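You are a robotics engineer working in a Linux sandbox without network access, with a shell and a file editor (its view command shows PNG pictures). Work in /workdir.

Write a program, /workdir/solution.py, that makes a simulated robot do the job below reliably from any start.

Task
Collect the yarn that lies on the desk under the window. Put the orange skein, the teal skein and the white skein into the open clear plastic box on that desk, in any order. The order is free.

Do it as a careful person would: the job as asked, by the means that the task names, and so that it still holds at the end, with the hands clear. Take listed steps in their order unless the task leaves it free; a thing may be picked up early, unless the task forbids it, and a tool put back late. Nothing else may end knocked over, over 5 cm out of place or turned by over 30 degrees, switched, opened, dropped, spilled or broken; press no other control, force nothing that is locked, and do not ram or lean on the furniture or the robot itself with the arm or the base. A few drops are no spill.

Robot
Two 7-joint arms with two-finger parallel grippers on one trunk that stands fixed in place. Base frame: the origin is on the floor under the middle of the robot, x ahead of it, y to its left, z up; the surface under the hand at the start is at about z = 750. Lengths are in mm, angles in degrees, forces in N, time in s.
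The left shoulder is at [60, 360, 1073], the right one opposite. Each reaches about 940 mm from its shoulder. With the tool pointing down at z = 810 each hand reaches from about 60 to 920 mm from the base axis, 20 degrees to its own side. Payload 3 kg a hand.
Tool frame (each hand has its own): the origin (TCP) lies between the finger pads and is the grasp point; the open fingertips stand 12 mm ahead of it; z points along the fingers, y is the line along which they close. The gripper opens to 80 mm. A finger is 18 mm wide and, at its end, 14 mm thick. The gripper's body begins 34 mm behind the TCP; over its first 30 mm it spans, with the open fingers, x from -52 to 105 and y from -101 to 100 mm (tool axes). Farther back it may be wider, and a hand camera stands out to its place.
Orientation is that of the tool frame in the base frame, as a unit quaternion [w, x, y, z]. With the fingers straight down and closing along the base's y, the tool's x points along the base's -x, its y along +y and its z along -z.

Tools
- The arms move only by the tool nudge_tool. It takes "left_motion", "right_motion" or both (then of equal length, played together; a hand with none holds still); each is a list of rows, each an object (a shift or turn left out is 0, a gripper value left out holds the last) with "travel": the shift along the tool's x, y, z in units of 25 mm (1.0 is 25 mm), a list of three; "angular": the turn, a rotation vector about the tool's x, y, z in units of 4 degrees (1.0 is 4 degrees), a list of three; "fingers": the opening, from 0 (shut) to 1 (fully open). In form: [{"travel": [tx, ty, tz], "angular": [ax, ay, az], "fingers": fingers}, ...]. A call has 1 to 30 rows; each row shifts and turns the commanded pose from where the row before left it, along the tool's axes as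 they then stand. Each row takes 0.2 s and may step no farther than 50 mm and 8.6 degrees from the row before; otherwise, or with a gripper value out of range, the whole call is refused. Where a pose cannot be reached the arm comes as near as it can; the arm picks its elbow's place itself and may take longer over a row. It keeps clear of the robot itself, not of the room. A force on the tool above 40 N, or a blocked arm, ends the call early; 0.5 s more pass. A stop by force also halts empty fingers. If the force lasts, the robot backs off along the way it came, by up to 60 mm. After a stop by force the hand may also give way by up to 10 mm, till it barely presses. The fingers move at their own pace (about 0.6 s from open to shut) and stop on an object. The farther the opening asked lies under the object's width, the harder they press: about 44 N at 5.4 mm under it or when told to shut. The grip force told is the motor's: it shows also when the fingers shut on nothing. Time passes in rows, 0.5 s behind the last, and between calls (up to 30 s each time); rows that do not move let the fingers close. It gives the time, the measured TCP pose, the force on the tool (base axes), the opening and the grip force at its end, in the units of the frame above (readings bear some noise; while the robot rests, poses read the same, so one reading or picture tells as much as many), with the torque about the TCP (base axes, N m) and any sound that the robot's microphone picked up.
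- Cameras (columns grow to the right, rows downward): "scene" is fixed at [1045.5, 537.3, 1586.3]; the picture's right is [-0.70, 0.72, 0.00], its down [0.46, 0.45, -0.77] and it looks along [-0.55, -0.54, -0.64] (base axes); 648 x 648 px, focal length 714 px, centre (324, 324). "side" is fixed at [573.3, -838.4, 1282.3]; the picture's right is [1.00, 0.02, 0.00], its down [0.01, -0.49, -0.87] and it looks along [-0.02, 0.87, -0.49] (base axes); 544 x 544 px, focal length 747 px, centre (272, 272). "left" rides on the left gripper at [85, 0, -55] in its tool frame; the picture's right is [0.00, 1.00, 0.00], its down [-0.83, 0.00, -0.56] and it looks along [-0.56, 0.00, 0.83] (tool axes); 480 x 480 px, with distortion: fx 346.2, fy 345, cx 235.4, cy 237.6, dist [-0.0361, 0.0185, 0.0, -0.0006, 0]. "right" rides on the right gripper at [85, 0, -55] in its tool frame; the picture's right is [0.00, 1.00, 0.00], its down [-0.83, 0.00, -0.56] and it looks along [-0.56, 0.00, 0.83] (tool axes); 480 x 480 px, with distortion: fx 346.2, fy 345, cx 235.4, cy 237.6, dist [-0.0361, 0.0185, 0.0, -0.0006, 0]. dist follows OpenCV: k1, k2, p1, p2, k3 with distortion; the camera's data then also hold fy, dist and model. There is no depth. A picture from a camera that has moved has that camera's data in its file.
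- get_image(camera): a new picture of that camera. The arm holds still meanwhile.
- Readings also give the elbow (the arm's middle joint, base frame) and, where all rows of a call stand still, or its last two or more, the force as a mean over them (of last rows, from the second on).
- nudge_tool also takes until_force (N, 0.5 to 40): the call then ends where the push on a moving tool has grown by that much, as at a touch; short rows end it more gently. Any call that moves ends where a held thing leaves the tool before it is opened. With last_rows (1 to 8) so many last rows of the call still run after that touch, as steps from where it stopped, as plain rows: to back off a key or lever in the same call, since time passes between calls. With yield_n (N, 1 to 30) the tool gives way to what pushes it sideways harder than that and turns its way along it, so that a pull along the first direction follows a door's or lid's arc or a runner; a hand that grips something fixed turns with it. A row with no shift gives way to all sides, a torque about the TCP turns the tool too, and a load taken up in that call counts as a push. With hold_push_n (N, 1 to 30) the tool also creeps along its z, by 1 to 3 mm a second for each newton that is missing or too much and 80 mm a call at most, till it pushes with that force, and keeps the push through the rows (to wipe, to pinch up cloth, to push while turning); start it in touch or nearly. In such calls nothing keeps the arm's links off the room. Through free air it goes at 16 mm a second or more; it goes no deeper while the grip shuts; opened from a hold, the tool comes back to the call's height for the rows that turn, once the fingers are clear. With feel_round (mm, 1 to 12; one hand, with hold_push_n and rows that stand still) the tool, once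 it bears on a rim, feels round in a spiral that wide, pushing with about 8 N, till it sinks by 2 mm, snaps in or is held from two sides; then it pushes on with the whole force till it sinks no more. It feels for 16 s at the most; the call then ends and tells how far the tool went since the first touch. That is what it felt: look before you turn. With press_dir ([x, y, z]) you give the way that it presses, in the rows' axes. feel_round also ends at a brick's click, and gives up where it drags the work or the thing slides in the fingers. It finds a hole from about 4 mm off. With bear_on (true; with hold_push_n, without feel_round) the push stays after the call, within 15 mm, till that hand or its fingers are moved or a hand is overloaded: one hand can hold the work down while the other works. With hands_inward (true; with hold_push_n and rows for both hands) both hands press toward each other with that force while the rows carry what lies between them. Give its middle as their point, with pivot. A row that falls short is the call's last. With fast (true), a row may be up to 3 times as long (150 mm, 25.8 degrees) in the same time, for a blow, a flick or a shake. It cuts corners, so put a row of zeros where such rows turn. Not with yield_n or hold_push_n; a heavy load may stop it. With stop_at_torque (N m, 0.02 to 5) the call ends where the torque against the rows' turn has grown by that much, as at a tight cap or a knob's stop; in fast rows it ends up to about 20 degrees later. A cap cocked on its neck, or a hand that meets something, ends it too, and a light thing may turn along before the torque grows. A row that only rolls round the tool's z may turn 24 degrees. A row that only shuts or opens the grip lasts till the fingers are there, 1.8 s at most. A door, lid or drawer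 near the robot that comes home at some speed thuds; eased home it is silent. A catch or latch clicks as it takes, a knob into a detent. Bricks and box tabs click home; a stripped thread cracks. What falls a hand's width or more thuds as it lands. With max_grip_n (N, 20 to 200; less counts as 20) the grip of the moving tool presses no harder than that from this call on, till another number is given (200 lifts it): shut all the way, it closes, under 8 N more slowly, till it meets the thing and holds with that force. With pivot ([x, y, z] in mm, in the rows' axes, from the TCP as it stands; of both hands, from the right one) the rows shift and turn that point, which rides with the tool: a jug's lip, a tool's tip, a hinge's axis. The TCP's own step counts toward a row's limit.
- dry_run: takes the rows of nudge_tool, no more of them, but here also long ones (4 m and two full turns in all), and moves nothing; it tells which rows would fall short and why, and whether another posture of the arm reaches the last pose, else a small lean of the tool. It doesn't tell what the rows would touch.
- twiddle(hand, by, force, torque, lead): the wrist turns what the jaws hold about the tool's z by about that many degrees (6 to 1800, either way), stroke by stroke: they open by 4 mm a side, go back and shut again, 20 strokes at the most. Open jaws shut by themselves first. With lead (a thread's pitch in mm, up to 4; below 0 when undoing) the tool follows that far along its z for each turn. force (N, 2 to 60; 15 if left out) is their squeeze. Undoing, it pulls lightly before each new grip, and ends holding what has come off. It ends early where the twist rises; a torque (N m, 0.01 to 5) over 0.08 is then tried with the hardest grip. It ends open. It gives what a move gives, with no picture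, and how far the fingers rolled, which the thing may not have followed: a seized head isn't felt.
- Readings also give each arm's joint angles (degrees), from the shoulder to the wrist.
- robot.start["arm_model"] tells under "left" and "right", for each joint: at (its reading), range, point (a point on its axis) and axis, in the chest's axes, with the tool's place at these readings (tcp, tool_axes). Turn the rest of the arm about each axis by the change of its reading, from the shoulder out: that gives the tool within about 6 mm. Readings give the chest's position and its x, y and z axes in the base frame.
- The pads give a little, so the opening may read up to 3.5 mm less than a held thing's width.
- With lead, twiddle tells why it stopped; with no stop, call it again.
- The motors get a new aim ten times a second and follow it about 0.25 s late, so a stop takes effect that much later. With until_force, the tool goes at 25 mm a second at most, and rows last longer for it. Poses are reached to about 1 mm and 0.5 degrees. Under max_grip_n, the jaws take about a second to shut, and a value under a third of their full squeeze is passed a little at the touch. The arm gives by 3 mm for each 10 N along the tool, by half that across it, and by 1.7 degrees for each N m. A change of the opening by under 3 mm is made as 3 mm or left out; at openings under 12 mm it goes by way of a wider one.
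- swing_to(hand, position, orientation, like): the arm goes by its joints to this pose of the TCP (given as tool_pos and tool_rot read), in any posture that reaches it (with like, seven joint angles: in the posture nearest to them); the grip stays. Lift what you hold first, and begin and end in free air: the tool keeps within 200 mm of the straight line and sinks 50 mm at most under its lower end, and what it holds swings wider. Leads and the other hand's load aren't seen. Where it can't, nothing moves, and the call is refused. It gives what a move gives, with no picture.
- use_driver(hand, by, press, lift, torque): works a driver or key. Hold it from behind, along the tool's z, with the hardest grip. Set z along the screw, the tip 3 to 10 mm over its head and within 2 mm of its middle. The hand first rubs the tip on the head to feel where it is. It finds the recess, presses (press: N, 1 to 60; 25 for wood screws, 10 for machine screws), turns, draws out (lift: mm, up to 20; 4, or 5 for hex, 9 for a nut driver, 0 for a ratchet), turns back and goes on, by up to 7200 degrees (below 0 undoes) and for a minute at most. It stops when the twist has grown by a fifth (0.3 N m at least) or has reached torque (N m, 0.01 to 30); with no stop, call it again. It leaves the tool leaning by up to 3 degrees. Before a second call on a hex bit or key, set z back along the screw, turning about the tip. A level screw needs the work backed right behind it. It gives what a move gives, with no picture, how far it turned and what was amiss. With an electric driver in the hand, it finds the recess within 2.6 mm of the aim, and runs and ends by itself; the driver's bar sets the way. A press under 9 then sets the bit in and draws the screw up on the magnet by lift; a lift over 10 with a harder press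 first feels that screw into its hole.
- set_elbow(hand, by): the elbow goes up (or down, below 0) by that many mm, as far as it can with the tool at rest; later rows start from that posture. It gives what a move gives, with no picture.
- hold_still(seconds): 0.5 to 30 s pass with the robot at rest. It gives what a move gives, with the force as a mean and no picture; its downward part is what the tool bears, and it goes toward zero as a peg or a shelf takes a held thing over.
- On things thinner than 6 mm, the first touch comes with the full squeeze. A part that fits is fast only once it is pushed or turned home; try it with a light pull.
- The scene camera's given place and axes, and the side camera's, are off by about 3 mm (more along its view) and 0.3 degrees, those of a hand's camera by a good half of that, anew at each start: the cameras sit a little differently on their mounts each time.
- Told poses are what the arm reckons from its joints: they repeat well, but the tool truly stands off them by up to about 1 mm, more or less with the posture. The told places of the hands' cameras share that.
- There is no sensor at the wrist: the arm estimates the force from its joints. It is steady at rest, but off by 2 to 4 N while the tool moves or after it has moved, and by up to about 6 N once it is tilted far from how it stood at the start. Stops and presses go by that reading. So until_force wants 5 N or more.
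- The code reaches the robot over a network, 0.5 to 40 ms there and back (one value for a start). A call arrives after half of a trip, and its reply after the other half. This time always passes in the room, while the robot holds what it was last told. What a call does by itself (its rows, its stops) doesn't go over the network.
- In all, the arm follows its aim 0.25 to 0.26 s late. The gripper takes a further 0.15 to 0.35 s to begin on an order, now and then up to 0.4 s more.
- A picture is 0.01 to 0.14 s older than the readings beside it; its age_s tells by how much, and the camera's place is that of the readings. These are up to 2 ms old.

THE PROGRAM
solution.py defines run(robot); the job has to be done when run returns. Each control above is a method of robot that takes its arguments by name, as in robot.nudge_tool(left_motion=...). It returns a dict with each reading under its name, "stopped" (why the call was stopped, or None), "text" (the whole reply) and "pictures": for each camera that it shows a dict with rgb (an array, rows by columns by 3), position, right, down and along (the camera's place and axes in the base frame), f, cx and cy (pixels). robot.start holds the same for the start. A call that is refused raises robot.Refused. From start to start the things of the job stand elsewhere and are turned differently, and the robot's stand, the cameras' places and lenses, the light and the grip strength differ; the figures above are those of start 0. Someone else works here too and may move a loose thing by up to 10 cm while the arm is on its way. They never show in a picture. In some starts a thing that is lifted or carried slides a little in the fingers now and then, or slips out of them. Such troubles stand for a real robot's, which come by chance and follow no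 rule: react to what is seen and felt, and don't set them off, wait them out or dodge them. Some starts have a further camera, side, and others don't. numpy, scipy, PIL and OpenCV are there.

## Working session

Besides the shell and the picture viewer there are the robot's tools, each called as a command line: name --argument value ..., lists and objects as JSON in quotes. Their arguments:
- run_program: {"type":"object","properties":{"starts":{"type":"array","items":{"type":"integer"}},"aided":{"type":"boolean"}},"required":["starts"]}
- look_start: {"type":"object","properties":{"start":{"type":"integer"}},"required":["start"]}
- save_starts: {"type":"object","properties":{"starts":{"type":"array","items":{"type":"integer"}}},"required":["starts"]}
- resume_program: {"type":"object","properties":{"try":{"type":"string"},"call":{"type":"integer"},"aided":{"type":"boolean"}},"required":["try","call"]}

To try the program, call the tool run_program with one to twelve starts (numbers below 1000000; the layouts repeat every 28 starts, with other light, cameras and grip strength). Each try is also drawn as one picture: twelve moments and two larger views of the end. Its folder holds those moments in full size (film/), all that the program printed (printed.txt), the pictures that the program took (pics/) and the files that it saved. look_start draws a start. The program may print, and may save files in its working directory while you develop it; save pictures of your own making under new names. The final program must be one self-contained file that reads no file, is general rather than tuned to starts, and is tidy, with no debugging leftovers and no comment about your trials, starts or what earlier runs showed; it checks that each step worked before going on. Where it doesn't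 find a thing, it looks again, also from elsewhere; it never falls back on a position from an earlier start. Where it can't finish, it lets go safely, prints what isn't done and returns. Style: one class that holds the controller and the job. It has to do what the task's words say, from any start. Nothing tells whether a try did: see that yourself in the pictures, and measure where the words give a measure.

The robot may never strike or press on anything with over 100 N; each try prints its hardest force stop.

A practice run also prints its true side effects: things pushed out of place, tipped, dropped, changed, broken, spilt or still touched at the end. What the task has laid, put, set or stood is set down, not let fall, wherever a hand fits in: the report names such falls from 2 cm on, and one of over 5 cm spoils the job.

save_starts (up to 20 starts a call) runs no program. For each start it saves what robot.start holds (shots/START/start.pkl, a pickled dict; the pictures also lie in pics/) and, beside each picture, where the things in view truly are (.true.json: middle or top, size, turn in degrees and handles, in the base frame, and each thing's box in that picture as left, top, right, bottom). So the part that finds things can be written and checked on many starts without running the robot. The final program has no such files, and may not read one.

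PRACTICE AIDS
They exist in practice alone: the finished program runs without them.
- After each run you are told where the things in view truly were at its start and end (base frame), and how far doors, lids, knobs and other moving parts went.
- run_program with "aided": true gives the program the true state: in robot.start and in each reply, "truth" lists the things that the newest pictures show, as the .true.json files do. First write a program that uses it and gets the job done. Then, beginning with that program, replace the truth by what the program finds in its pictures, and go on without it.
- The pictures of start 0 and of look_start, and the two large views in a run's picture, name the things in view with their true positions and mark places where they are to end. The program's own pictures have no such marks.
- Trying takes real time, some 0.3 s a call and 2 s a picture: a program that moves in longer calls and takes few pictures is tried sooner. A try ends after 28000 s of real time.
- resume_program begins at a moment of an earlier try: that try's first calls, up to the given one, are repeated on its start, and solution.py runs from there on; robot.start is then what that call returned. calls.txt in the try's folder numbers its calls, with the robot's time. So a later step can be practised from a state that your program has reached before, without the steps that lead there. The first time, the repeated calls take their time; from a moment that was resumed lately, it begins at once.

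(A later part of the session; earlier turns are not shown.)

```bash
cd /workdir && sed -n 331,530p src/job.py; cat src/debug.py
```

```text
    def plan_tuck(self):
        """A push that takes a stowed skein to the nearer end of the box and sets it straight."""
        box = aligned(self.box, -40)
        options = []
        for colour, skein in self.in_the_way().items():
            across, skew = local(place_of(skein), box)[1], wrap(skein.yaw - box.yaw, 180)
            distance = (box.width - skein.width) / 2 - BOX_WALL - 5 - abs(across)
            step = distance * heading(box.yaw + np.copysign(90, across))
            goal = block_points(shifted(skein, step)._replace(yaw=box.yaw))
            if abs(skew) > 35 or clearance(goal, all_but(self.skeins, colour)) < MARGIN:
                continue
            righting = np.clip(35 * skew / distance, -35, 35)
            asides = np.arange(min(righting, 0) - 15, max(righting, 0) + 16, 5)
            for turn, aside in itertools.product((0, 180), asides):
                posture = Pose(0, 0, top_of(skein) - TUCK_DEPTH, box.yaw + turn)
                push = stroke("left", colour, skein, step, posture, aside, opening=22)
                if self.can_push(push):
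                    options.append((-distance - abs(aside - righting) - turn / 12, push))
        return max(options)[1] if options else None

    def plan_restow(self):
        """A grasp and a better spot for a stowed skein that cannot be pushed out of the way."""
        for colour, skein in self.in_the_way().items():
            _, grasp = max(self.grasps(colour, self.skeins, MARGIN), default=(0, None))
            if grasp and is_direct(grasp):
                spot = self.spot_in_box(grasp, all_but(self.skeins, colour))
                if not is_piled(spot) and apart(spot, skein) > 10:
                    return grasp, spot
        return None

    def plan_freeing(self, strokes, spacing):
        """A stroke on the way to a layout in which a skein can be shifted."""
        for distance, colour, turn in itertools.product(STROKE_LENGTHS, self.loose(),
                                                        range(0, 360, spacing)):
            skein = self.skeins[colour]
            step = distance * heading(skein.yaw + turn)
            moved = shifted(skein, step)
            if moved.x < min(skein.x, self.front_x) - 5 or not self.can_slide(colour, step):
                continue
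            push = next(strokes(colour, skein.yaw + turn, distance), None)
            if push and self.plan_shift({**self.skeins, colour: moved}, 2 * MARGIN):
                return push
        return None

    def pushes(self, colour, way, distance):
        """The ways to push a skein: upright, or with leaning fingers hooked in under the rim."""
        skein = self.skeins[colour]
        upright = Pose(0, 0, top_of(skein) - PUSH_DEPTH, way)
        hooked = Pose(0, 0, top_of(skein) + 6, way, HOOK_LEAN)
        postures = ((upright, MARGIN, RIM_LIP), (upright._replace(yaw=way + 180), MARGIN, RIM_LIP),
                    (hooked, 1, 0))
        for (posture, margin, lip), hand, aside in itertools.product(postures, RESTS, (0, 15, -15)):
            push = stroke(hand, colour, skein, distance * heading(way), posture, aside)
            if self.can_push(push, margin, lip):
                yield push

    def drags(self, colour, way, distance, off_middle=False):
        """The ways to drag a skein by its top. It follows the fingertips about half of the way."""
        skein, ahead = self.skeins[colour], heading(way)
        for part, share, lean, turn, hand in itertools.product(
                squares_of(skein) if off_middle else [skein], (1, 0.5, 0, -0.5), (0, HOOK_LEAN),
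                (0, 90, 180, 270), RESTS):
            posture = Pose(0, 0, 0, wound(way + turn, hand), lean)
            points = hand_points(posture, SHUT)
            tip = points[points[:, 2] < points[:, 2].min() + 1].mean(axis=0)
            span = to_edge(part, ahead) - 12
            contact = place_of(part) + part.height / 2 * UP - share * span * ahead
            start = shifted(posture, contact - tip)
            length = min(1.5 * (1 + share) * span, 2 * distance, 100)
            drag = Push(hand, colour, start, shifted(start, length * ahead), SHUT)
            if self.can_push(drag):
                yield drag

    def can_slide(self, colour, step):
        """Whether a skein has a free way. What it nearly touches already is no obstacle."""
        outline, others = block_points(self.skeins[colour]), all_but(self.skeins, colour)
        rooms = [self.room(outline + part * step, others, lip=0) for part in (0, 0.33, 0.67, 1)]
        return min(rooms[1:]) >= min(rooms[0] - 1, 0)

    def can_push(self, push, margin=MARGIN, lip=RIM_LIP):
        if self.is_blocked(push.start) or not (self.in_reach(push.hand, push.start, TRAVEL_Z)
                                               and self.in_reach(push.hand, push.end)):
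            return False
        hands = [hand_points(pose, push.opening) for pose in between(push.start, push.end, 4)]
        return all(self.room(points, all_but(self.skeins, push.colour), 4, lip) >= margin
                   for points in [hand_points(push.start, SHUT)] + hands)

    # ---- the arms

    def pose(self, hand):
        axes = self.axes(hand)
        return Pose(*self.readings[f"{hand}_tool_pos"],
                    wound(np.degrees(np.arctan2(-axes[0, 1], axes[1, 1])), hand),
                    np.degrees(np.arcsin(axes[2, 0])))

    def axes(self, hand):
        return Rotation.from_quat(np.roll(self.readings[f"{hand}_tool_rot"], -1)).as_matrix()

    def holds(self, hand):
        return (10 < self.readings[f"{hand}_gripper_width"] < OPEN - 4
                and self.readings[f"{hand}_gripper_force"] > 4)

    def check_hold(self, hand):
        if not self.holds(hand):
            raise RuntimeError(f"the {hand} hand holds no skein")

    def wait(self, seconds):
        self.readings = self.robot.hold_still(seconds=seconds)

    def nudge(self, hand, rows, **options):
        self.readings = self.robot.nudge_tool(**{f"{hand}_motion": rows}, **options)
        return self.readings["stopped"]

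    def set_fingers(self, hand, opening):
        if abs(self.readings[f"{hand}_gripper_width"] - opening) > 2:
            self.nudge(hand, [{"fingers": opening / OPEN}, {}])

    def rows_to(self, hand, goal, step):
        """Rows for a straight move in steps of this length at most."""
        last, axes = self.pose(hand), self.axes(hand)
        length = np.linalg.norm(place_of(goal) - place_of(last))
        turn = np.hypot(goal.yaw - last.yaw, goal.lean - last.lean)
        rows = []
        for pose in between(last, goal, int(max(length / step, turn / 7)) + 1):
            swing = Rotation.from_matrix(axes.T @ tool_axes(pose)).as_rotvec(degrees=True)
            rows.append({"travel": ((place_of(pose) - place_of(last)) @ axes / 25).tolist(),
                         "angular": (swing / 4).tolist()})
            last, axes = pose, tool_axes(pose)
        return rows

    def move(self, hand, goal, until_force=None):
        """Moves straight to a pose. With a force it goes slowly, and tells if that ended it."""
        options = {"until_force": until_force} if until_force else {}
        held = self.holds(hand)
        for _ in range(4):
            rows = self.rows_to(hand, goal, 3.5 if until_force else 28)
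            stopped = None
            while rows and not stopped:
                stopped, rows = self.nudge(hand, rows[:30], **options), rows[30:]
            if stopped and "left the tool" in stopped:
                self.wait(1.5)
                if held and not self.holds(hand):
                    raise RuntimeError(f"the skein slipped from the {hand} hand")
            elif stopped and until_force:
                return True
            elif stopped:
                raise RuntimeError(f"the {hand} arm was stopped: {stopped}")
            if np.allclose(self.pose(hand), goal, atol=2, rtol=0):
                return False
        raise RuntimeError(f"the {hand} hand falls short of its aim")

    def lower(self, hand, goal):
        """Goes down till a touch that a second try confirms. Gives the height left to go."""
        for _ in range(4):
            height = self.pose(hand).z
            if not self.move(hand, goal, TOUCH_FORCE):
                break
            if self.pose(hand).z > height - 4 or self.pose(hand).z < goal.z + 15:
                break
        return self.pose(hand).z - goal.z

    def aloft(self, hand, pose):
        """This pose at a safe height, drawn toward the shoulder if the arm is too short."""
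        pose = pose._replace(z=max(pose.z, CARRY_Z if self.holds(hand) else TRAVEL_Z))
        inward = (self.shoulders[hand] - place_of(pose)) * [1, 1, 0]
        return shifted(pose, max(self.overreach(hand, pose), 0) * inward / np.linalg.norm(inward))

    def rise(self, hand):
        pose = self.pose(hand)
        for goal in (pose._replace(z=RIM_Z), self.aloft(hand, pose)):
            if self.pose(hand).z < goal.z - 5:
                self.move(hand, goal)

    def travel(self, hand, goal):
        """Goes to the goal or to a safe height over it, drawing back to pass the screen."""
        self.rise(hand)
        start, goal = self.pose(hand), self.aloft(hand, goal)
        legs = []
        for limit in np.arange(max(start.x, goal.x), 450, -40):
            legs = [pose._replace(x=min(pose.x, limit)) for pose in (start, goal)]
            if all(clearance(hand_points(pose, OPEN), self.fixtures.values()) > 20
                   for pose in between(*legs, 12)):
                break
        for pose in legs + [goal]:
            if not np.allclose(self.pose(hand), pose, atol=2, rtol=0):
                self.move(hand, pose)

    def rest(self, hand):
        self.travel(hand, RESTS[hand])

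    def approach(self, hand, goal):
        """Goes to a place over the goal, once the other hand is out of the way."""
        self.rest("right" if hand == "left" else "left")
        self.travel(hand, goal)


def run(robot):
    YarnCollector(robot).run()


# ---- development harness
import pickle, time as _time
class Logged:
    def __init__(s,robot):
        s.r=robot; s.start=robot.start; s.Refused=robot.Refused; s.n=0; s.log=open('log.txt','w'); s.pics=[]; s.lastT=None; s.job=None
    def truth(s,t):
        t=t.get('truth'); return t['things'] if isinstance(t,dict) else t
    def note(s,txt): s.log.write(txt+'\n'); s.log.flush()
    def __getattr__(s,name):
        def call(**k):
            import sys
            f=sys._getframe(1); chain=[]
            while f and f.f_code.co_name!='run':
                if f.f_code.co_name not in ('nudge','<listcomp>','next_step','g'): chain.append(f.f_code.co_name)
                f=f.f_back
            t=getattr(s.r,name)(**k); s.n+=1
            tr=s.truth(t)
            if name=='nudge_tool':
                h='left' if 'left_motion' in k else 'right'
                s.note(f"{s.n} t={t['time']} {'/'.join(chain[::-1])} {h} {np.round(t[h+'_tool_pos']).astype(int).tolist()} F={np.round(t[h+'_wrist_force']).astype(int).tolist()} w={t[h+'_gripper_width']}/{t[h+'_gripper_force']} {(t['stopped'] or '')[:110]}")
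            if tr:
                T=sorted((a['name'][5:8],[int(v) for v in a['centre']],int(a['yaw']),a['tilt']) for a in tr if a['name'].startswith('yarn'))
                if T!=s.lastT: s.note(f"      T {T}")
                s.lastT=T
            if name=='get_image':
                p=t['pictures'][k['camera']]
                s.note(f"{s.n} pic {k['camera']} {'/'.join(chain[::-1])} cpu={_time.process_time():.1f}")
                if tr:
                    p['truth']=tr
                    s.pics.append(dict(n=s.n,cam=k['camera'],chain=chain[::-1],truth=tr))
                    pickle.dump(s.pics,open('truth.pkl','wb'))
            return t
        return call
def _fmt(v):
    if isinstance(v,dict): return '{'+', '.join(f'{k}:{_fmt(x)}' for k,x in v.items())+'}'
    if isinstance(v,Block): return f'B({v.x:.1f},{v.y:.1f},{v.z:.0f},{v.yaw:.1f})'
    if isinstance(v,(tuple,list)): return '('+','.join(_fmt(x) for x in v)+')'
    if isinstance(v,(float,np.floating)): return f'{v:.1f}'
    return str(v)
def run(robot):
    L=Logged(robot)
    def spy(name):
        f=getattr(YarnCollector,name)
        def g(self,*a,**k):
            if name in ('shift','push','drag'): L.note(f'>> {name} {_fmt(a)}')
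            r=f(self,*a,**k)
            if name=='survey': L.note(f'>> survey box {_fmt(self.box)} {_fmt(self.skeins)} fix {_fmt(self.fixtures)}')
            elif name=='aim': L.note(f'>> {name} {_fmt(r)}')
            return r
        setattr(YarnCollector,name,g)
    for n in ('shift','push','drag','survey','aim'): spy(n)
    G=globals()
    def spyf(name):
        f=G[name]
        def g(*a):
            r=f(*a)
            if name=='best_skeins': L.note('   cand '+' '.join(f'{m:.2f}{c[0]}({s.x:.0f},{s.y:.0f},{s.z:.0f})' for m,c,s in sorted(a[0],reverse=True)[:9]))
            else: L.note(f'   box {r[0]:.2f} {_fmt(r[1])}')
            return r
        G[name]=g
    spyf('best_skeins'); spyf('box_in')
    J=YarnCollector(L); J.run()
    if 'EXTRA' in globals(): EXTRA(J)
```

```bash
cd /workdir && ls runs/029_start141 runs/029_start133 | head -60; wc runs/029_start141/log.txt; cut -c1-220 runs/029_start141/log.txt | head -90
```

```text
runs/029_start133:
calls.txt
film
film.png
log.txt
pics
printed.txt
solution.py

runs/029_start141:
calls.txt
film
film.png
log.txt
pics
printed.txt
solution.py
  72  721 6145 runs/029_start141/log.txt
2 t=3.5 survey/look_from/travel/move right [470, -271, 1219] F=[1, -2, 0] w=80.1/0.0 
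4 pic right survey/look_from/look cpu=0.8
5 t=6.2 survey/look_from/travel/move left [479, 90, 1219] F=[2, 3, 1] w=80.1/0.1 
7 pic left survey/look_from/look cpu=0.8
8 t=9.6 survey/locate_box/look_from/travel/move left [481, 310, 1241] F=[3, 0, 1] w=80.1/0.1 
10 pic left survey/locate_box/look_from/look cpu=1.0
   box 0.85 B(638.7,297.0,830,168.4)
11 t=12.7 survey/locate_box/look_from/travel/move left [568, 298, 1160] F=[2, 0, 3] w=80.1/0.0 
13 pic left survey/locate_box/look_from/look cpu=1.6
   box 0.90 B(640.0,297.3,830,168.5)
   cand 0.75t(634,-108,788) 0.67t(628,-106,788) 0.64w(593,-210,788) 0.62o(710,42,788) 0.61o(705,42,788) 0.58w(588,-210,788) 0.48o(704,42,788) 0.47t(588,-135,862) 0.43o(652,-16,862)
   cand 0.75t(634,-108,788) 0.67t(628,-106,788) 0.64w(593,-210,788) 0.62o(710,42,788) 0.61o(705,42,788) 0.58w(588,-210,788) 0.48o(704,42,788) 0.47t(588,-135,862) 0.43o(652,-16,862)
>> survey box B(640.0,297.3,830,168.5) {teal:B(633.5,-108.0,788,170.8), white:B(593.3,-209.5,788,-2.8), orange:B(709.8,41.5,788,30.5)} fix {screen:B(954.2,69.6,1010,77.9), binders:B(754.1,-474.2,785,83.7)}
>> shift ((left,white,B(593.3,-209.5,788,-2.8),0,0),B(660.7,328.8,792,-11.5))
14 t=22.2 shift/pick/approach/rest/travel/move right [440, -400, 1221] F=[1, 2, 0] w=80.1/0.0 
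15 t=26.5 shift/pick/approach/travel/move left [594, -209, 1000] F=[0, 2, 1] w=80.1/0.0 
17 pic left shift/pick/aim/look cpu=8.5
>> aim (left,white,B(588.8,-208.5,788,-2.3),0,0)
18 t=28.4 shift/pick/travel/move left [589, -208, 1000] F=[2, 1, 1] w=80.1/0.0 
19 t=34.9 shift/pick/lower/move left [589, -209, 898] F=[2, 1, 2] w=80.1/0.0 
20 t=36.4 shift/pick/lower/move left [589, -209, 881] F=[2, 1, 2] w=80.1/0.0 
21 t=37.2 shift/pick/lower/move left [589, -209, 880] F=[2, 0, 2] w=80.1/0.1 
23 pic left shift/pick/aim/look cpu=8.7
25 t=40.8 free_hands/rise/move left [589, -209, 911] F=[1, 2, 1] w=80.1/0.2 
26 t=42.1 free_hands/rise/move left [589, -209, 1000] F=[2, 1, -1] w=80.1/0.0 
27 t=43.4 survey/look_from/travel/move right [449, -314, 1220] F=[0, -2, 0] w=80.1/0.2 
28 t=44.2 survey/look_from/travel/move right [449, -315, 1220] F=[0, -2, 0] w=80.1/0.1 
29 t=44.9 survey/look_from/travel/move right [449, -315, 1220] F=[0, -2, 0] w=80.1/0.2 
30 t=45.6 survey/look_from/travel/move right [449, -315, 1220] F=[0, -2, 0] w=80.1/0.1 
32 t=47.9 survey/look_from/travel/move right [449, -315, 1220] F=[0, -2, 0] w=80.1/0.0 
33 t=48.6 survey/look_from/travel/move right [449, -315, 1220] F=[0, -2, 0] w=80.1/0.0 
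34 t=49.3 survey/look_from/travel/move right [449, -315, 1220] F=[0, -2, 0] w=80.1/0.1 
35 t=50.0 survey/look_from/travel/move right [449, -315, 1220] F=[0, -2, 0] w=80.1/0.2 
37 t=52.3 survey/look_from/travel/move right [449, -315, 1220] F=[0, -2, 0] w=80.1/0.1 
38 t=53.0 survey/look_from/travel/move right [449, -315, 1220] F=[0, -2, 0] w=80.1/0.1 
39 t=53.7 survey/look_from/travel/move right [449, -315, 1220] F=[0, -2, 0] w=80.1/0.0 
40 t=54.5 survey/look_from/travel/move right [449, -315, 1220] F=[0, -2, 0] w=80.1/0.2 
42 t=56.7 survey/look_from/travel/move right [449, -315, 1220] F=[0, -2, 0] w=80.1/0.0 
43 t=57.4 survey/look_from/travel/move right [449, -315, 1220] F=[0, -2, 0] w=80.1/0.1 
44 t=58.2 survey/look_from/travel/move right [449, -315, 1220] F=[0, -2, 0] w=80.1/0.1 
45 t=58.9 survey/look_from/travel/move right [449, -315, 1220] F=[0, -2, 0] w=80.1/0.1 
47 t=61.1 survey/look_from/travel/move right [449, -315, 1220] F=[0, -2, 0] w=80.1/0.1 
48 t=61.9 survey/look_from/travel/move right [449, -315, 1220] F=[0, -2, 0] w=80.1/0.1 
49 t=62.6 survey/look_from/travel/move right [449, -315, 1220] F=[0, -2, 0] w=80.1/0.0 
50 t=63.3 survey/look_from/travel/move right [449, -315, 1220] F=[0, -2, 0] w=80.1/0.0 
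52 t=65.5 survey/look_from/travel/move right [449, -315, 1220] F=[0, -2, 0] w=80.1/0.1 
53 t=66.3 survey/look_from/travel/move right [449, -315, 1220] F=[0, -2, 0] w=80.1/0.1 
54 t=67.0 survey/look_from/travel/move right [449, -315, 1220] F=[0, -2, 0] w=80.1/0.1 
55 t=67.7 survey/look_from/travel/move right [449, -315, 1220] F=[0, -2, 0] w=80.1/0.0 
57 t=70.0 survey/look_from/travel/move right [449, -315, 1220] F=[0, -2, 0] w=80.1/0.0 
58 t=70.7 survey/look_from/travel/move right [449, -315, 1220] F=[0, -2, 0] w=80.1/0.1 
59 t=71.4 survey/look_from/travel/move right [449, -315, 1220] F=[0, -2, 0] w=80.1/0.0 
60 t=72.2 survey/look_from/travel/move right [449, -315, 1220] F=[0, -2, 0] w=80.1/0.0 
62 t=74.4 survey/look_from/travel/move right [449, -315, 1220] F=[0, -2, 0] w=80.1/0.0 
63 t=75.1 survey/look_from/travel/move right [449, -315, 1220] F=[0, -2, 0] w=80.1/0.1 
64 t=75.8 survey/look_from/travel/move right [449, -315, 1220] F=[0, -2, 0] w=80.1/0.0 
65 t=76.6 survey/look_from/travel/move right [449, -315, 1220] F=[0, -2, 0] w=80.1/0.1 
67 t=78.8 survey/look_from/travel/move right [449, -315, 1220] F=[0, -2, 0] w=80.1/0.0 
68 t=79.5 survey/look_from/travel/move right [449, -315, 1220] F=[0, -2, 0] w=80.1/0.1 
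69 t=80.3 survey/look_from/travel/move right [449, -315, 1220] F=[0, -2, 0] w=80.1/0.0 
70 t=81.0 survey/look_from/travel/move right [449, -315, 1220] F=[0, -2, 0] w=80.1/0.0 
72 t=83.3 survey/look_from/travel/move right [449, -315, 1220] F=[0, -2, 0] w=80.1/0.0 
73 t=84.0 survey/look_from/travel/move right [449, -315, 1220] F=[0, -2, 0] w=80.1/0.0 
74 t=84.7 survey/look_from/travel/move right [449, -315, 1220] F=[0, -2, 0] w=80.1/0.1 
75 t=85.4 survey/look_from/travel/move right [449, -315, 1220] F=[0, -2, 0] w=80.1/0.0 
77 t=87.7 survey/look_from/travel/move right [449, -315, 1220] F=[0, -2, 0] w=80.1/0.0 
78 t=88.4 survey/look_from/travel/move right [449, -315, 1220] F=[0, -2, 0] w=80.1/0.1 
79 t=89.1 survey/look_from/travel/move right [449, -315, 1220] F=[0, -2, 0] w=80.1/0.1 
80 t=89.9 survey/look_from/travel/move right [449, -315, 1220] F=[0, -2, 0] w=80.1/0.1 
82 t=96.7 rest/travel/move left [458, 399, 1224] F=[1, 0, 1] w=80.1/0.0 
83 t=97.4 rest/travel/move left [461, 400, 1219] F=[1, -1, 2] w=80.1/0.0 
84 t=98.8 rest/travel/move right [440, -400, 1220] F=[0, -3, 1] w=80.1/0.0 
```

```bash
cd /workdir && cat runs/029_start133/printed.txt; grep -v "look_from\|cand" runs/029_start133/log.txt | cut -c1-230 | head -150
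```

```text
Setback: the skein slipped from the left hand
Setback: the white skein is not where it was
Setback: the skein slipped from the left hand
All yarn is in the box.
   box 0.87 B(626.3,304.7,830,6.9)
   box 0.92 B(627.3,304.4,830,6.9)
>> survey box B(627.3,304.4,830,6.9) {teal:B(703.0,-110.5,788,0.5), orange:B(615.0,27.3,788,46.3), white:B(683.0,-218.0,788,2.5)} fix {screen:B(960.7,70.6,1010,77.9), binders:B(760.0,-480.4,785,81.9)}
>> shift ((left,orange,B(615.0,27.3,788,46.3),0,0),B(637.0,340.8,792,6.9))
14 t=21.4 shift/pick/approach/rest/travel/move right [440, -400, 1220] F=[0, 1, 0] w=80.0/0.0 
15 t=24.6 shift/pick/approach/travel/move left [618, 27, 1001] F=[0, 1, 1] w=80.0/0.1 
16 t=25.3 shift/pick/approach/travel/move left [615, 28, 1000] F=[0, 1, 1] w=80.0/0.0 
18 pic left shift/pick/aim/look cpu=8.4
>> aim (left,orange,B(614.8,26.3,788,46.0),0,0)
19 t=33.0 shift/pick/lower/move left [615, 28, 895] F=[2, 1, 1] w=80.0/0.0 
20 t=34.5 shift/pick/lower/move left [614, 28, 877] F=[2, 1, 1] w=80.0/0.1 
22 pic left shift/pick/aim/look cpu=8.5
>> aim (left,orange,B(615.5,26.5,788,46.3),0,0)
23 t=36.5 shift/pick/move left [616, 27, 877] F=[1, 0, 1] w=80.0/0.1 
24 t=41.8 shift/pick/lower/move left [615, 27, 794] F=[1, 1, 2] w=80.0/0.0 
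25 t=45.0 shift/pick/set_fingers left [615, 27, 794] F=[0, 2, 4] w=40.8/31.5 
27 t=48.5 shift/pick/rise/move left [615, 27, 910] F=[2, -1, 0] w=40.6/30.6 
28 t=50.2 shift/pick/rise/move left [615, 26, 1065] F=[1, 0, 0] w=40.6/31.3 
29 t=53.1 shift/travel/move left [636, 341, 1066] F=[1, 0, 1] w=40.6/30.7 
30 pic scene shift/check_box cpu=8.7
   box 0.73 B(628.0,300.7,830,7.3)
31 t=60.2 shift/lower/move left [636, 340, 960] F=[2, 0, 1] w=40.6/30.5 
32 t=66.8 shift/lower/move left [636, 340, 855] F=[1, 0, 2] w=40.6/30.6 
33 t=71.0 shift/lower/move left [636, 340, 798] F=[0, 1, 2] w=40.6/30.3 stopped in row 19 (left hand): the force on the tool changed by as much as was asked; the commanded pose now l
34 t=72.8 shift/let_go/set_fingers left [636, 340, 798] F=[1, 1, 1] w=79.7/0.2 
35 t=74.1 shift/rise/move left [636, 340, 909] F=[1, -1, 0] w=79.7/0.0 
36 t=75.4 shift/rise/move left [637, 341, 1000] F=[2, 1, 2] w=79.7/0.0 
   box 0.90 B(627.3,304.7,830,6.7)
>> survey box B(627.3,304.7,830,6.7) {orange:B(635.8,341.8,792,7.3), teal:B(702.0,-110.8,788,0.0), white:B(682.5,-217.7,788,2.0)} fix {screen:B(959.2,67.6,1010,77.9), binders:B(757.5,-477.6,785,82.9)}
>> push ((left,orange,(643.6,275.3,802.0,6.7,0.0),(636.1,339.0,802.0,6.7,0.0),22))
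47 t=95.7 push/approach/rest/travel/move right [439, -400, 1220] F=[0, 1, 0] w=80.0/0.0 
48 t=97.6 push/approach/travel/move left [644, 275, 1002] F=[0, 0, 2] w=79.7/0.2 
49 t=99.3 push/set_fingers left [644, 276, 1001] F=[0, 0, 1] w=0.0/16.3 
50 pic scene push/check_box cpu=16.4
   box 0.77 B(628.0,301.0,830,6.9)
51 t=106.4 push/lower/move left [644, 276, 896] F=[1, 1, 0] w=0.0/16.9 
52 t=112.3 push/lower/move left [644, 275, 801] F=[1, 2, 1] w=0.0/15.9 
53 t=113.6 push/set_fingers left [644, 275, 801] F=[1, 1, 2] w=21.9/0.0 
54 t=118.0 push/move left [636, 339, 801] F=[2, -2, 0] w=22.1/0.0 
55 t=118.7 push/move left [637, 334, 801] F=[2, 0, 2] w=22.1/0.0 
56 t=120.0 push/rise/move left [637, 334, 910] F=[2, -1, 0] w=22.1/0.0 
57 t=121.3 push/rise/move left [636, 335, 1000] F=[2, 0, 0] w=22.1/0.1 
59 t=124.5 free_hands/set_fingers left [636, 334, 1000] F=[2, 0, 1] w=80.0/0.0 
   box 0.92 B(627.7,304.7,830,6.7)
>> survey box B(627.7,304.7,830,6.7) {orange:B(629.0,412.7,792,5.7), teal:B(702.8,-110.7,788,0.3), white:B(683.0,-218.0,788,2.2)} fix {screen:B(959.2,72.6,1010,77.9), binders:B(759.2,-480.3,785,81.9)}
>> shift ((left,teal,B(702.8,-110.7,788,0.3),-15,0),B(655.4,272.7,792,6.7))
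69 t=142.8 shift/pick/approach/rest/travel/move right [439, -400, 1220] F=[2, 0, 1] w=80.0/0.1 
70 t=147.0 shift/pick/approach/travel/move left [688, -110, 998] F=[0, 1, 1] w=80.0/0.0 
72 pic left shift/pick/aim/look cpu=23.8
>> aim (left,teal,B(697.3,-109.0,788,0.0),-15,0)
73 t=148.8 shift/pick/travel/move left [682, -109, 1000] F=[1, 0, 2] w=80.0/0.0 
74 t=155.4 shift/pick/lower/move left [682, -109, 898] F=[2, 0, 0] w=80.0/0.0 
75 t=156.9 shift/pick/lower/move left [682, -109, 881] F=[1, 0, 0] w=80.0/0.1 
76 t=157.6 shift/pick/lower/move left [682, -109, 879] F=[2, 0, 1] w=80.0/0.0 
78 pic left shift/pick/aim/look cpu=24.0
>> aim (left,teal,B(698.1,-109.0,788,-0.3),-15,0)
79 t=159.4 shift/pick/move left [683, -108, 879] F=[2, 0, 1] w=80.0/0.1 
80 t=165.0 shift/pick/lower/move left [683, -108, 794] F=[1, 0, 1] w=80.0/0.0 
81 t=166.8 shift/pick/set_fingers left [683, -108, 795] F=[2, 2, 2] w=44.2/21.1 
83 t=171.3 shift/pick/rise/move left [682, -109, 909] F=[0, 0, 0] w=41.0/28.6 
84 t=172.4 shift/pick/rise/move left [679, -105, 982] F=[2, 1, 0] w=0.0/24.7 stopped in row 3 (left hand): the held thing left the tool; the commanded pose is now the measured one
87 t=176.7 free_hands/rise/move left [680, -105, 1000] F=[0, 0, -1] w=0.0/24.9 
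88 t=178.4 free_hands/set_fingers left [679, -105, 1000] F=[0, 1, -1] w=80.0/0.2 
   box 0.93 B(627.3,304.4,830,6.9)
>> survey box B(627.3,304.4,830,6.9) {orange:B(629.0,412.8,792,5.8), teal:B(691.5,-105.2,788,3.3), white:B(682.7,-217.7,788,2.9)} fix {screen:B(957.7,64.6,1010,77.9), binders:B(757.1,-477.3,785,82.9)}
>> shift ((left,teal,B(691.5,-105.2,788,3.3),0,0),B(645.4,271.3,792,6.9))
98 t=197.5 shift/pick/approach/rest/travel/move right [440, -400, 1220] F=[0, 1, 0] w=80.0/0.1 
99 t=201.7 shift/pick/approach/travel/move left [691, -106, 1000] F=[2, 2, 1] w=80.0/0.0 
101 pic left shift/pick/aim/look cpu=31.3
>> aim (left,teal,B(686.5,-103.7,788,2.8),0,0)
102 t=203.5 shift/pick/travel/move left [687, -104, 1000] F=[2, 1, 0] w=80.0/0.0 
103 t=210.0 shift/pick/lower/move left [686, -104, 895] F=[0, 1, 0] w=80.0/0.1 
104 t=211.6 shift/pick/lower/move left [686, -104, 878] F=[-1, 0, 0] w=80.0/0.1 
106 pic left shift/pick/aim/look cpu=31.5
>> aim (left,teal,B(687.0,-103.4,788,2.8),0,0)
107 t=213.4 shift/pick/move left [687, -104, 878] F=[0, 1, -1] w=80.0/0.0 
108 t=218.8 shift/pick/lower/move left [687, -103, 794] F=[1, 1, 0] w=80.0/0.3 
109 t=220.0 shift/pick/set_fingers left [687, -103, 794] F=[2, 1, 1] w=48.8/30.5 stopped in row 2 (left hand): the held thing left the tool; the commanded pose is now the measured one
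111 t=223.6 shift/pick/rise/move left [687, -103, 910] F=[0, 1, 0] w=40.8/30.6 
112 t=225.3 shift/pick/rise/move left [677, -96, 1065] F=[0, 2, -2] w=40.8/30.8 
113 t=228.6 shift/travel/move left [646, 272, 1063] F=[2, 1, 0] w=40.8/30.6 
114 pic scene shift/check_box cpu=31.6
   box 0.75 B(628.3,300.7,830,7.2)
115 t=235.7 shift/lower/move left [646, 272, 959] F=[1, 1, 0] w=40.8/30.1 
116 t=242.2 shift/lower/move left [647, 272, 854] F=[1, -1, 0] w=40.8/30.5 
117 t=246.4 shift/lower/move left [648, 272, 798] F=[2, 0, 4] w=40.8/30.5 stopped in row 18 (left hand): the force on the tool changed by as much as was asked; the commanded pose now l
118 t=247.9 shift/let_go/set_fingers left [648, 272, 798] F=[2, 0, 3] w=79.8/0.1 
119 t=249.2 shift/rise/move left [646, 272, 909] F=[2, 2, -1] w=79.8/0.1 
120 t=250.6 shift/rise/move left [648, 272, 1000] F=[3, 0, 1] w=79.8/0.0 
   box 0.92 B(627.4,304.4,830,6.7)
>> survey box B(627.4,304.4,830,6.7) {orange:B(629.0,412.7,792,5.7), teal:B(646.5,274.0,792,6.5), white:B(676.5,-217.0,788,3.2)} fix {screen:B(960.7,75.6,1010,77.9), binders:B(758.0,-477.6,785,82.9)}
>> push ((left,teal,(638.6,340.5,802.0,6.7,0.0),(646.5,273.4,802.0,6.7,0.0),22))
131 t=270.7 push/approach/rest/travel/move right [440, -400, 1221] F=[0, 0, 0] w=80.0/0.1 
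132 t=272.6 push/approach/travel/move left [639, 340, 999] F=[2, 1, 2] w=79.8/0.1 
133 t=274.3 push/set_fingers left [639, 340, 1000] F=[2, 1, 1] w=0.0/25.6 
134 pic scene push/check_box cpu=39.7
   box 0.78 B(628.0,300.7,830,6.9)
135 t=281.5 push/lower/move left [639, 340, 895] F=[1, 1, 2] w=0.0/25.6 
136 t=287.4 push/lower/move left [638, 339, 800] F=[1, 0, 1] w=0.0/25.5 
137 t=288.7 push/set_fingers left [638, 339, 800] F=[1, 1, 1] w=21.9/0.0 
138 t=293.0 push/move left [647, 273, 802] F=[2, 1, 2] w=22.1/0.1 
139 t=293.7 push/move left [646, 278, 803] F=[2, -1, 1] w=22.1/0.0 
140 t=295.1 push/rise/move left [647, 279, 909] F=[1, 1, 1] w=22.1/0.1 
141 t=296.4 push/rise/move left [646, 279, 1000] F=[2, 0, 1] w=22.1/0.0 
143 t=299.8 free_hands/set_fingers left [646, 279, 1000] F=[2, 0, 1] w=80.0/0.1 
   box 0.92 B(627.3,304.7,830,6.8)
>> survey box B(627.3,304.7,830,6.8) {orange:B(628.5,412.8,792,6.0), teal:B(655.5,203.0,792,7.0), white:B(676.0,-217.0,788,3.5)} fix {screen:B(960.7,72.6,1010,77.9), binders:B(760.2,-481.7,785,81.4)}
>> shift ((right,white,B(676.0,-217.0,788,3.5),0,0),B(627.3,-180.0,788,0.0))
153 t=319.8 shift/pick/approach/rest/travel/move left [460, 400, 1220] F=[1, 0, 1] w=80.0/0.2 
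154 t=323.3 shift/pick/approach/travel/move right [676, -217, 1001] F=[-1, 0, 1] w=80.0/0.1 
156 pic right shift/pick/aim/look cpu=48.9
>> aim (right,white,B(681.7,-217.0,788,3.0),0,0)
157 t=325.3 shift/pick/travel/move right [681, -217, 1000] F=[0, -1, 2] w=80.0/0.2 
158 t=331.8 shift/pick/lower/move right [682, -217, 895] F=[0, -1, 2] w=80.0/0.1 
159 t=333.3 shift/pick/lower/move right [682, -217, 878] F=[0, -1, 2] w=80.0/0.1 
161 pic right shift/pick/aim/look cpu=49.1
163 t=337.7 free_hands/rise/move right [682, -216, 909] F=[1, 0, 0] w=80.0/0.0 
164 t=339.0 free_hands/rise/move right [682, -216, 1000] F=[1, -1, 0] w=80.0/0.0 
   box 0.93 B(627.6,304.0,830,6.8)
>> survey box B(627.6,304.0,830,6.8) {orange:B(629.2,412.5,792,5.5), teal:B(655.8,203.3,792,6.5), white:B(750.0,-248.5,788,1.5)} fix {screen:B(960.7,72.6,1010,77.9), binders:B(757.2,-477.1,785,82.9)}
>> shift ((right,white,B(750.0,-248.5,788,1.5),0,0),B(627.3,-180.0,788,0.0))
174 t=360.4 shift/pick/approach/rest/travel/move left [461, 400, 1220] F=[1, 1, 3] w=80.0/0.1 
175 t=363.7 shift/pick/approach/travel/move right [749, -250, 1001] F=[2, 0, 0] w=80.0/0.1 
177 pic right shift/pick/aim/look cpu=58.2
>> aim (right,white,B(755.5,-248.2,788,1.5),0,0)
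178 t=365.6 shift/pick/travel/move right [755, -248, 1000] F=[1, 0, 0] w=80.0/0.1 
179 t=372.1 shift/pick/lower/move right [755, -248, 894] F=[3, 0, 1] w=80.0/0.0 
180 t=373.6 shift/pick/lower/move right [756, -248, 877] F=[1, 0, -1] w=80.0/0.0 
182 pic right shift/pick/aim/look cpu=58.4
>> aim (right,white,B(754.3,-248.0,788,1.7),0,0)
183 t=375.5 shift/pick/move right [754, -248, 877] F=[1, 0, -1] w=80.0/0.1 
184 t=380.8 shift/pick/lower/move right [754, -248, 792] F=[0, -1, 0] w=80.0/0.0 
185 t=382.6 shift/pick/set_fingers right [754, -248, 794] F=[1, -1, 0] w=40.6/31.0 
187 t=386.3 shift/pick/rise/move right [754, -248, 910] F=[1, 0, 0] w=40.6/30.7 
188 t=388.0 shift/pick/rise/move right [754, -249, 1064] F=[1, 1, -1] w=40.6/31.1 
189 t=389.7 shift/travel/move right [627, -179, 1065] F=[1, 0, 0] w=40.6/31.0 
190 pic scene shift/check_box cpu=58.6
   box 0.86 B(628.3,301.0,830,7.2)
191 t=396.9 shift/lower/move right [628, -179, 960] F=[1, -1, 0] w=40.6/30.3 
192 t=403.4 shift/lower/move right [628, -179, 856] F=[1, 0, 0] w=40.6/30.7 
193 t=407.8 shift/lower/move right [628, -179, 794] F=[-1, -2, 2] w=40.6/30.3 stopped in row 19 (right hand): the force on the tool changed by as much as was asked; the commanded pose now 
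194 t=409.1 shift/let_go/set_fingers right [627, -180, 794] F=[0, -1, 2] w=79.7/0.1 
195 t=410.6 shift/rise/move right [628, -179, 910] F=[0, -1, -1] w=79.7/0.0 
196 t=411.9 shift/rise/move right [628, -180, 1000] F=[1, -1, 0] w=79.7/0.1 
   box 0.92 B(627.6,304.3,830,6.7)
>> survey box B(627.6,304.3,830,6.7) {orange:B(628.8,412.5,792,5.8), teal:B(655.5,202.5,792,7.0), white:B(623.7,-179.5,788,0.0)} fix {screen:B(962.2,75.4,1010,77.5), binders:B(758.0,-477.6,785,82.9)}
>> shift ((left,white,B(623.7,-179.5,788,0.0),0,0),B(641.5,305.9,792,6.7))
207 t=433.2 shift/pick/approach/rest/travel/move right [439, -400, 1220] F=[1, 0, 0] w=79.7/0.0 
208 t=438.3 shift/pick/approach/travel/move left [624, -178, 999] F=[1, 2, 2] w=80.0/0.0 
210 pic left shift/pick/aim/look cpu=66.5
```

```bash
cd /workdir && grep -v "look_from" runs/029_start133/log.txt | cut -c1-260 | awk '/^207 /{f=1} f' ; tail -30 runs/029_start133/calls.txt | cut -c1-200
```

```text
207 t=433.2 shift/pick/approach/rest/travel/move right [439, -400, 1220] F=[1, 0, 0] w=79.7/0.0 
208 t=438.3 shift/pick/approach/travel/move left [624, -178, 999] F=[1, 2, 2] w=80.0/0.0 
210 pic left shift/pick/aim/look cpu=66.5
>> aim (left,white,B(624.9,-178.5,788,0.0),0,0)
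211 t=446.8 shift/pick/lower/move left [624, -180, 897] F=[2, -1, 1] w=80.0/0.1 
212 t=448.5 shift/pick/lower/move left [624, -180, 880] F=[2, 1, 3] w=80.0/0.1 
214 pic left shift/pick/aim/look cpu=66.7
>> aim (left,white,B(625.4,-178.5,788,0.0),0,0)
215 t=450.4 shift/pick/move left [625, -178, 880] F=[2, 1, 2] w=80.0/0.0 
216 t=455.9 shift/pick/lower/move left [625, -178, 795] F=[2, 0, 2] w=80.0/0.0 
217 t=457.8 shift/pick/set_fingers left [625, -178, 796] F=[2, 0, 4] w=41.0/31.6 
219 t=463.2 shift/pick/rise/move left [626, -179, 910] F=[2, 1, -1] w=40.6/28.2 
220 t=464.9 shift/pick/rise/move left [616, -170, 1063] F=[3, -1, 0] w=40.6/27.3 
221 t=469.2 shift/travel/move left [639, 306, 1065] F=[0, 1, 1] w=40.5/27.2 
222 t=470.0 shift/travel/move left [642, 305, 1065] F=[1, 0, 0] w=40.5/27.2 
223 pic scene shift/check_box cpu=66.9
   box 0.74 B(628.0,301.0,830,7.0)
224 t=472.6 shift/lower/move left [642, 306, 1038] F=[0, -1, 3] w=5.0/0.1 stopped in row 8 (left hand): the held thing left the tool; the commanded pose is now the measured one
227 t=477.6 free_hands/set_fingers left [642, 306, 1038] F=[0, -1, 3] w=79.5/0.1 
   box 0.93 B(627.6,304.4,830,6.9)
   cand 0.72o(629,414,792) 0.70o(629,413,792) 0.67t(656,203,792) 0.59t(656,203,792) 0.47w(640,306,792) 0.43w(640,306,792) 0.43o(582,360,866) 0.37t(613,184,866) 0.29t(608,228,866)
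   cand 0.72o(629,414,792) 0.70o(629,413,792) 0.67t(656,203,792) 0.59t(656,203,792) 0.47w(640,306,792) 0.43w(640,306,792) 0.43o(582,360,866) 0.37t(613,184,866) 0.29t(608,228,866)
>> survey box B(627.6,304.4,830,6.9) {orange:B(629.0,413.5,792,5.5), teal:B(655.5,203.0,792,6.2), white:B(639.5,306.5,792,6.0)} fix {screen:B(960.7,75.4,1010,77.5), binders:B(757.0,-477.1,785,82.9)}
>> shift ((left,white,B(639.5,306.5,792,6.0),0,0),B(641.5,306.1,792,6.9))
237 t=497.1 shift/pick/approach/rest/travel/move right [440, -400, 1220] F=[2, -1, 0] w=79.7/0.0 
238 t=499.1 shift/pick/approach/travel/move left [639, 306, 1000] F=[0, 0, 0] w=79.5/0.1 
240 pic left shift/pick/aim/look cpu=74.6
>> aim (left,white,B(640.5,306.0,792,6.5),0,0)
241 t=506.8 shift/pick/lower/move left [640, 306, 897] F=[1, 0, 0] w=79.5/0.1 
242 t=508.1 shift/pick/lower/move left [640, 306, 884] F=[2, 0, 0] w=79.5/0.1 
244 pic left shift/pick/aim/look cpu=74.7
>> aim (left,white,B(640.8,306.5,792,6.5),0,0)
245 t=509.9 shift/pick/move left [640, 306, 884] F=[1, 1, 0] w=79.5/0.0 
246 t=515.5 shift/pick/lower/move left [641, 306, 799] F=[0, 1, 2] w=79.5/0.1 
247 t=518.4 shift/pick/set_fingers left [640, 306, 800] F=[1, 1, 5] w=40.3/32.7 
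249 t=522.5 shift/pick/rise/move left [641, 306, 910] F=[2, 0, 1] w=40.3/32.6 
250 t=524.2 shift/pick/rise/move left [641, 306, 1065] F=[2, 2, 0] w=40.3/33.3 
251 pic scene shift/check_box cpu=74.9
   box 0.69 B(628.3,301.0,830,7.2)
252 t=531.4 shift/lower/move left [642, 306, 960] F=[2, 2, -1] w=40.3/32.9 
253 t=537.9 shift/lower/move left [641, 306, 854] F=[1, 1, 1] w=40.3/32.8 
254 t=542.1 shift/lower/move left [642, 306, 800] F=[2, 0, 2] w=40.3/33.1 stopped in row 18 (left hand): the force on the tool changed by as much as was asked; the commanded pose now l
255 t=543.4 shift/let_go/set_fingers left [642, 306, 800] F=[1, 0, 2] w=80.0/0.0 
256 t=544.7 shift/rise/move left [642, 306, 910] F=[1, 0, 1] w=80.0/0.1 
257 t=546.0 shift/rise/move left [643, 307, 1001] F=[1, 0, 1] w=80.0/0.1 
   box 0.92 B(627.3,304.7,830,6.8)
   cand 0.74o(629,414,792) 0.73o(629,413,792) 0.70t(656,203,792) 0.59t(656,203,792) 0.50w(641,307,792) 0.49t(607,184,866) 0.45w(641,306,792) 0.41o(593,372,866) 0.33t(614,224,866)
   cand 0.74o(629,414,792) 0.73o(629,413,792) 0.70t(656,203,792) 0.59t(656,203,792) 0.50w(641,307,792) 0.49t(607,184,866) 0.45w(641,306,792) 0.41o(593,372,866) 0.33t(614,224,866)
>> survey box B(627.3,304.7,830,6.8) {orange:B(629.3,413.5,792,5.5), teal:B(656.0,202.8,792,6.3), white:B(641.3,306.7,792,6.7)} fix {screen:B(961.7,72.4,1010,77.5), binders:B(758.3,-477.5,785,82.9)}
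269 t=567.5 rest/travel/move left [460, 400, 1219] F=[2, 0, 1] w=80.0/0.0 
270 t=569.0 rest/travel/move right [439, -400, 1220] F=[2, 1, -1] w=79.7/0.1 
241 506.8 s nudge_tool
242 508.1 s nudge_tool
243 509.1 s hold_still
244 509.1 s get_image
245 509.9 s nudge_tool
246 515.5 s nudge_tool
247 518.4 s nudge_tool
248 520.4 s hold_still
249 522.5 s nudge_tool
250 524.2 s nudge_tool
251 524.2 s get_image
252 531.4 s nudge_tool
253 537.9 s nudge_tool
254 542.1 s nudge_tool
255 543.4 s nudge_tool
256 544.7 s nudge_tool
257 546.0 s nudge_tool
258 547.5 s hold_still
259 549.1 s nudge_tool
260 550.1 s hold_still
261 550.1 s get_image
262 553.2 s nudge_tool
263 554.2 s hold_still
264 554.2 s get_image
265 556.7 s nudge_tool
266 557.7 s hold_still
267 557.7 s get_image
268 565.8 s hold_still
269 567.5 s nudge_tool
270 569.0 s nudge_tool
```

View /workdir/runs/029_start133/film.png

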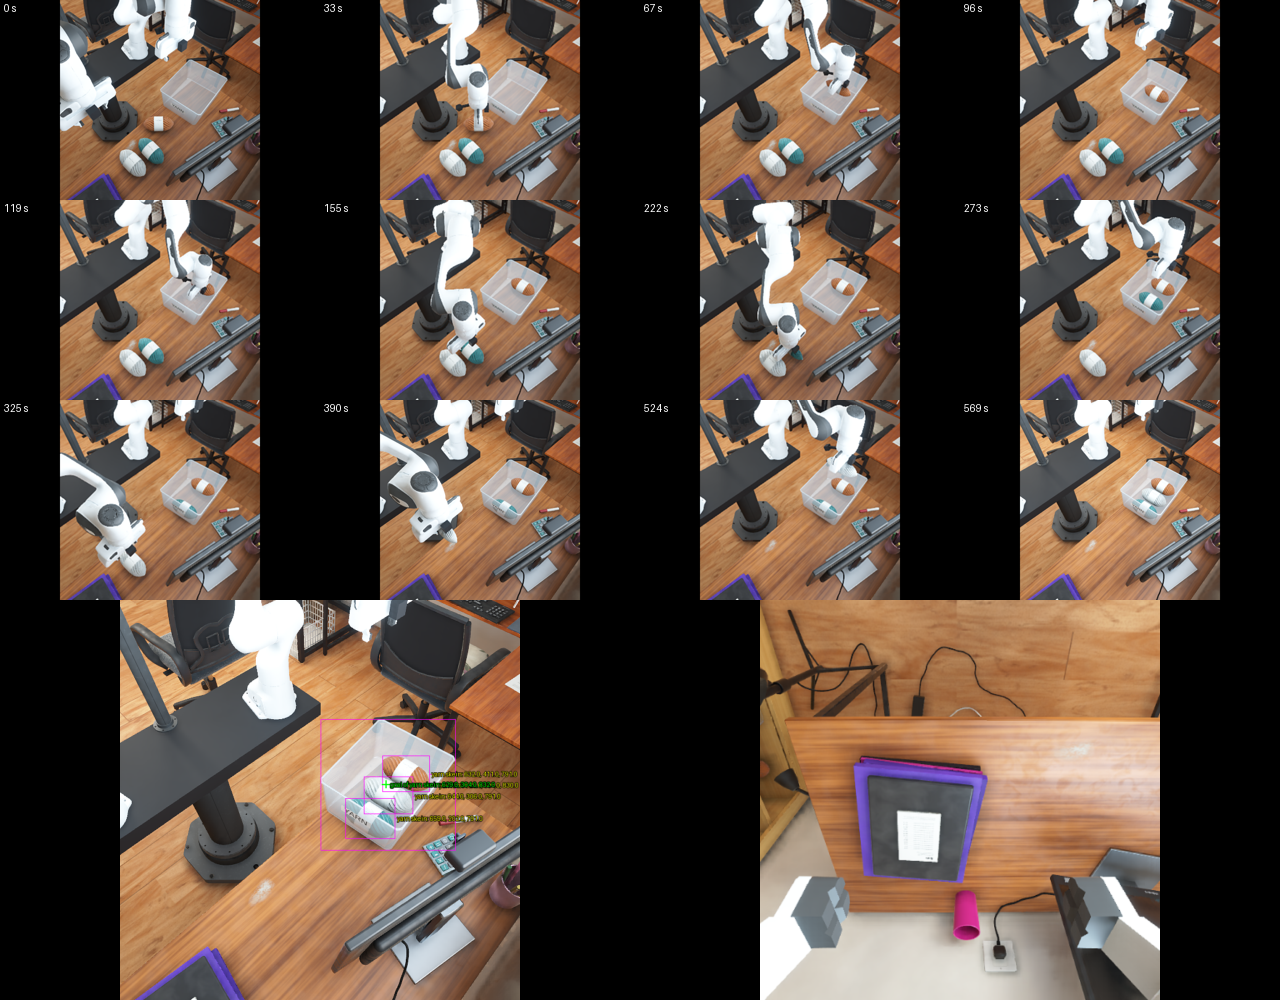

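resume_program --try "029_start133" --call 270

```text
start 133: the program crashed; ended at 569 s after 0 calls; force stops 0; side effects: yarn skein was dropped, not set down; yarn skein was let fall 19 cm into its place; picture: runs/030_start133/film.png
truly, at the start (base frame, mm): yarn skein middle [680.0, -217.0, 787.0], turned 3.0 degrees; yarn box middle [629.0, 304.0, 830.0], turned 7.0 degrees; yarn skein middle [618.0, 27.0, 787.0], turned -134.0 degrees; yarn skein middle [700.0, -110.0, 787.0], turned 0.0 degrees; webcam shutter middle [913.0, 77.0, 1173.0], slid to 0.0 (shut 0.0, open 22.0)
truly, at the end (base frame, mm): yarn skein middle [644.0, 306.0, 791.0], turned 7.0 degrees; yarn box middle [629.0, 304.0, 830.0], turned 7.0 degrees; yarn skein middle [632.0, 411.0, 791.0], turned -174.0 degrees; yarn skein middle [659.0, 202.0, 791.0], turned 7.0 degrees
truly, parts that move: webcam shutter slides from 0 (shut) to 22 (open) mm: 0 at the start, 0 to 0 on the way, 0 at the end; sale computer power button slides from 0 (shut) to 2 (open) mm: -0 at the start, -0 to -0 on the way, -0 at the end; calculator plus key slides from 0 (shut) to 2 (open) mm: -0 at the start, -0 to -0 on the way, -0 at the end; calculator minus key slides from 0 (shut) to 2 (open) mm: -0 at the start, -0 to -0 on the way, -0 at the end; calculator times key slides from 0 (shut) to 2 (open) mm: -0 at the start, -0 to -0 on the way, -0 at the end; calculator equals key slides from 0 (shut) to 2 (open) mm: -0 at the start, -0 to -0 on the way, -0 at the end; calculator three key slides from 0 (shut) to 2 (open) mm: -0 at the start, -0 to -0 on the way, -0 at the end; calculator slash key slides from 0 (shut) to 2 (open) mm: -0 at the start, -0 to -0 on the way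, -0 at the end
Traceback (most recent call last):
  File "solution.py", line 1137, in run
    J=YarnCollector(L); J.run()
  File "solution.py", line 559, in __init__
    self.camera_offsets = {hand: camera_offset(start["pictures"][hand]) for hand in RESTS}
                                               ~~~~~~~~~~~~~~~~~^^^^^^
KeyError: 'left'
```

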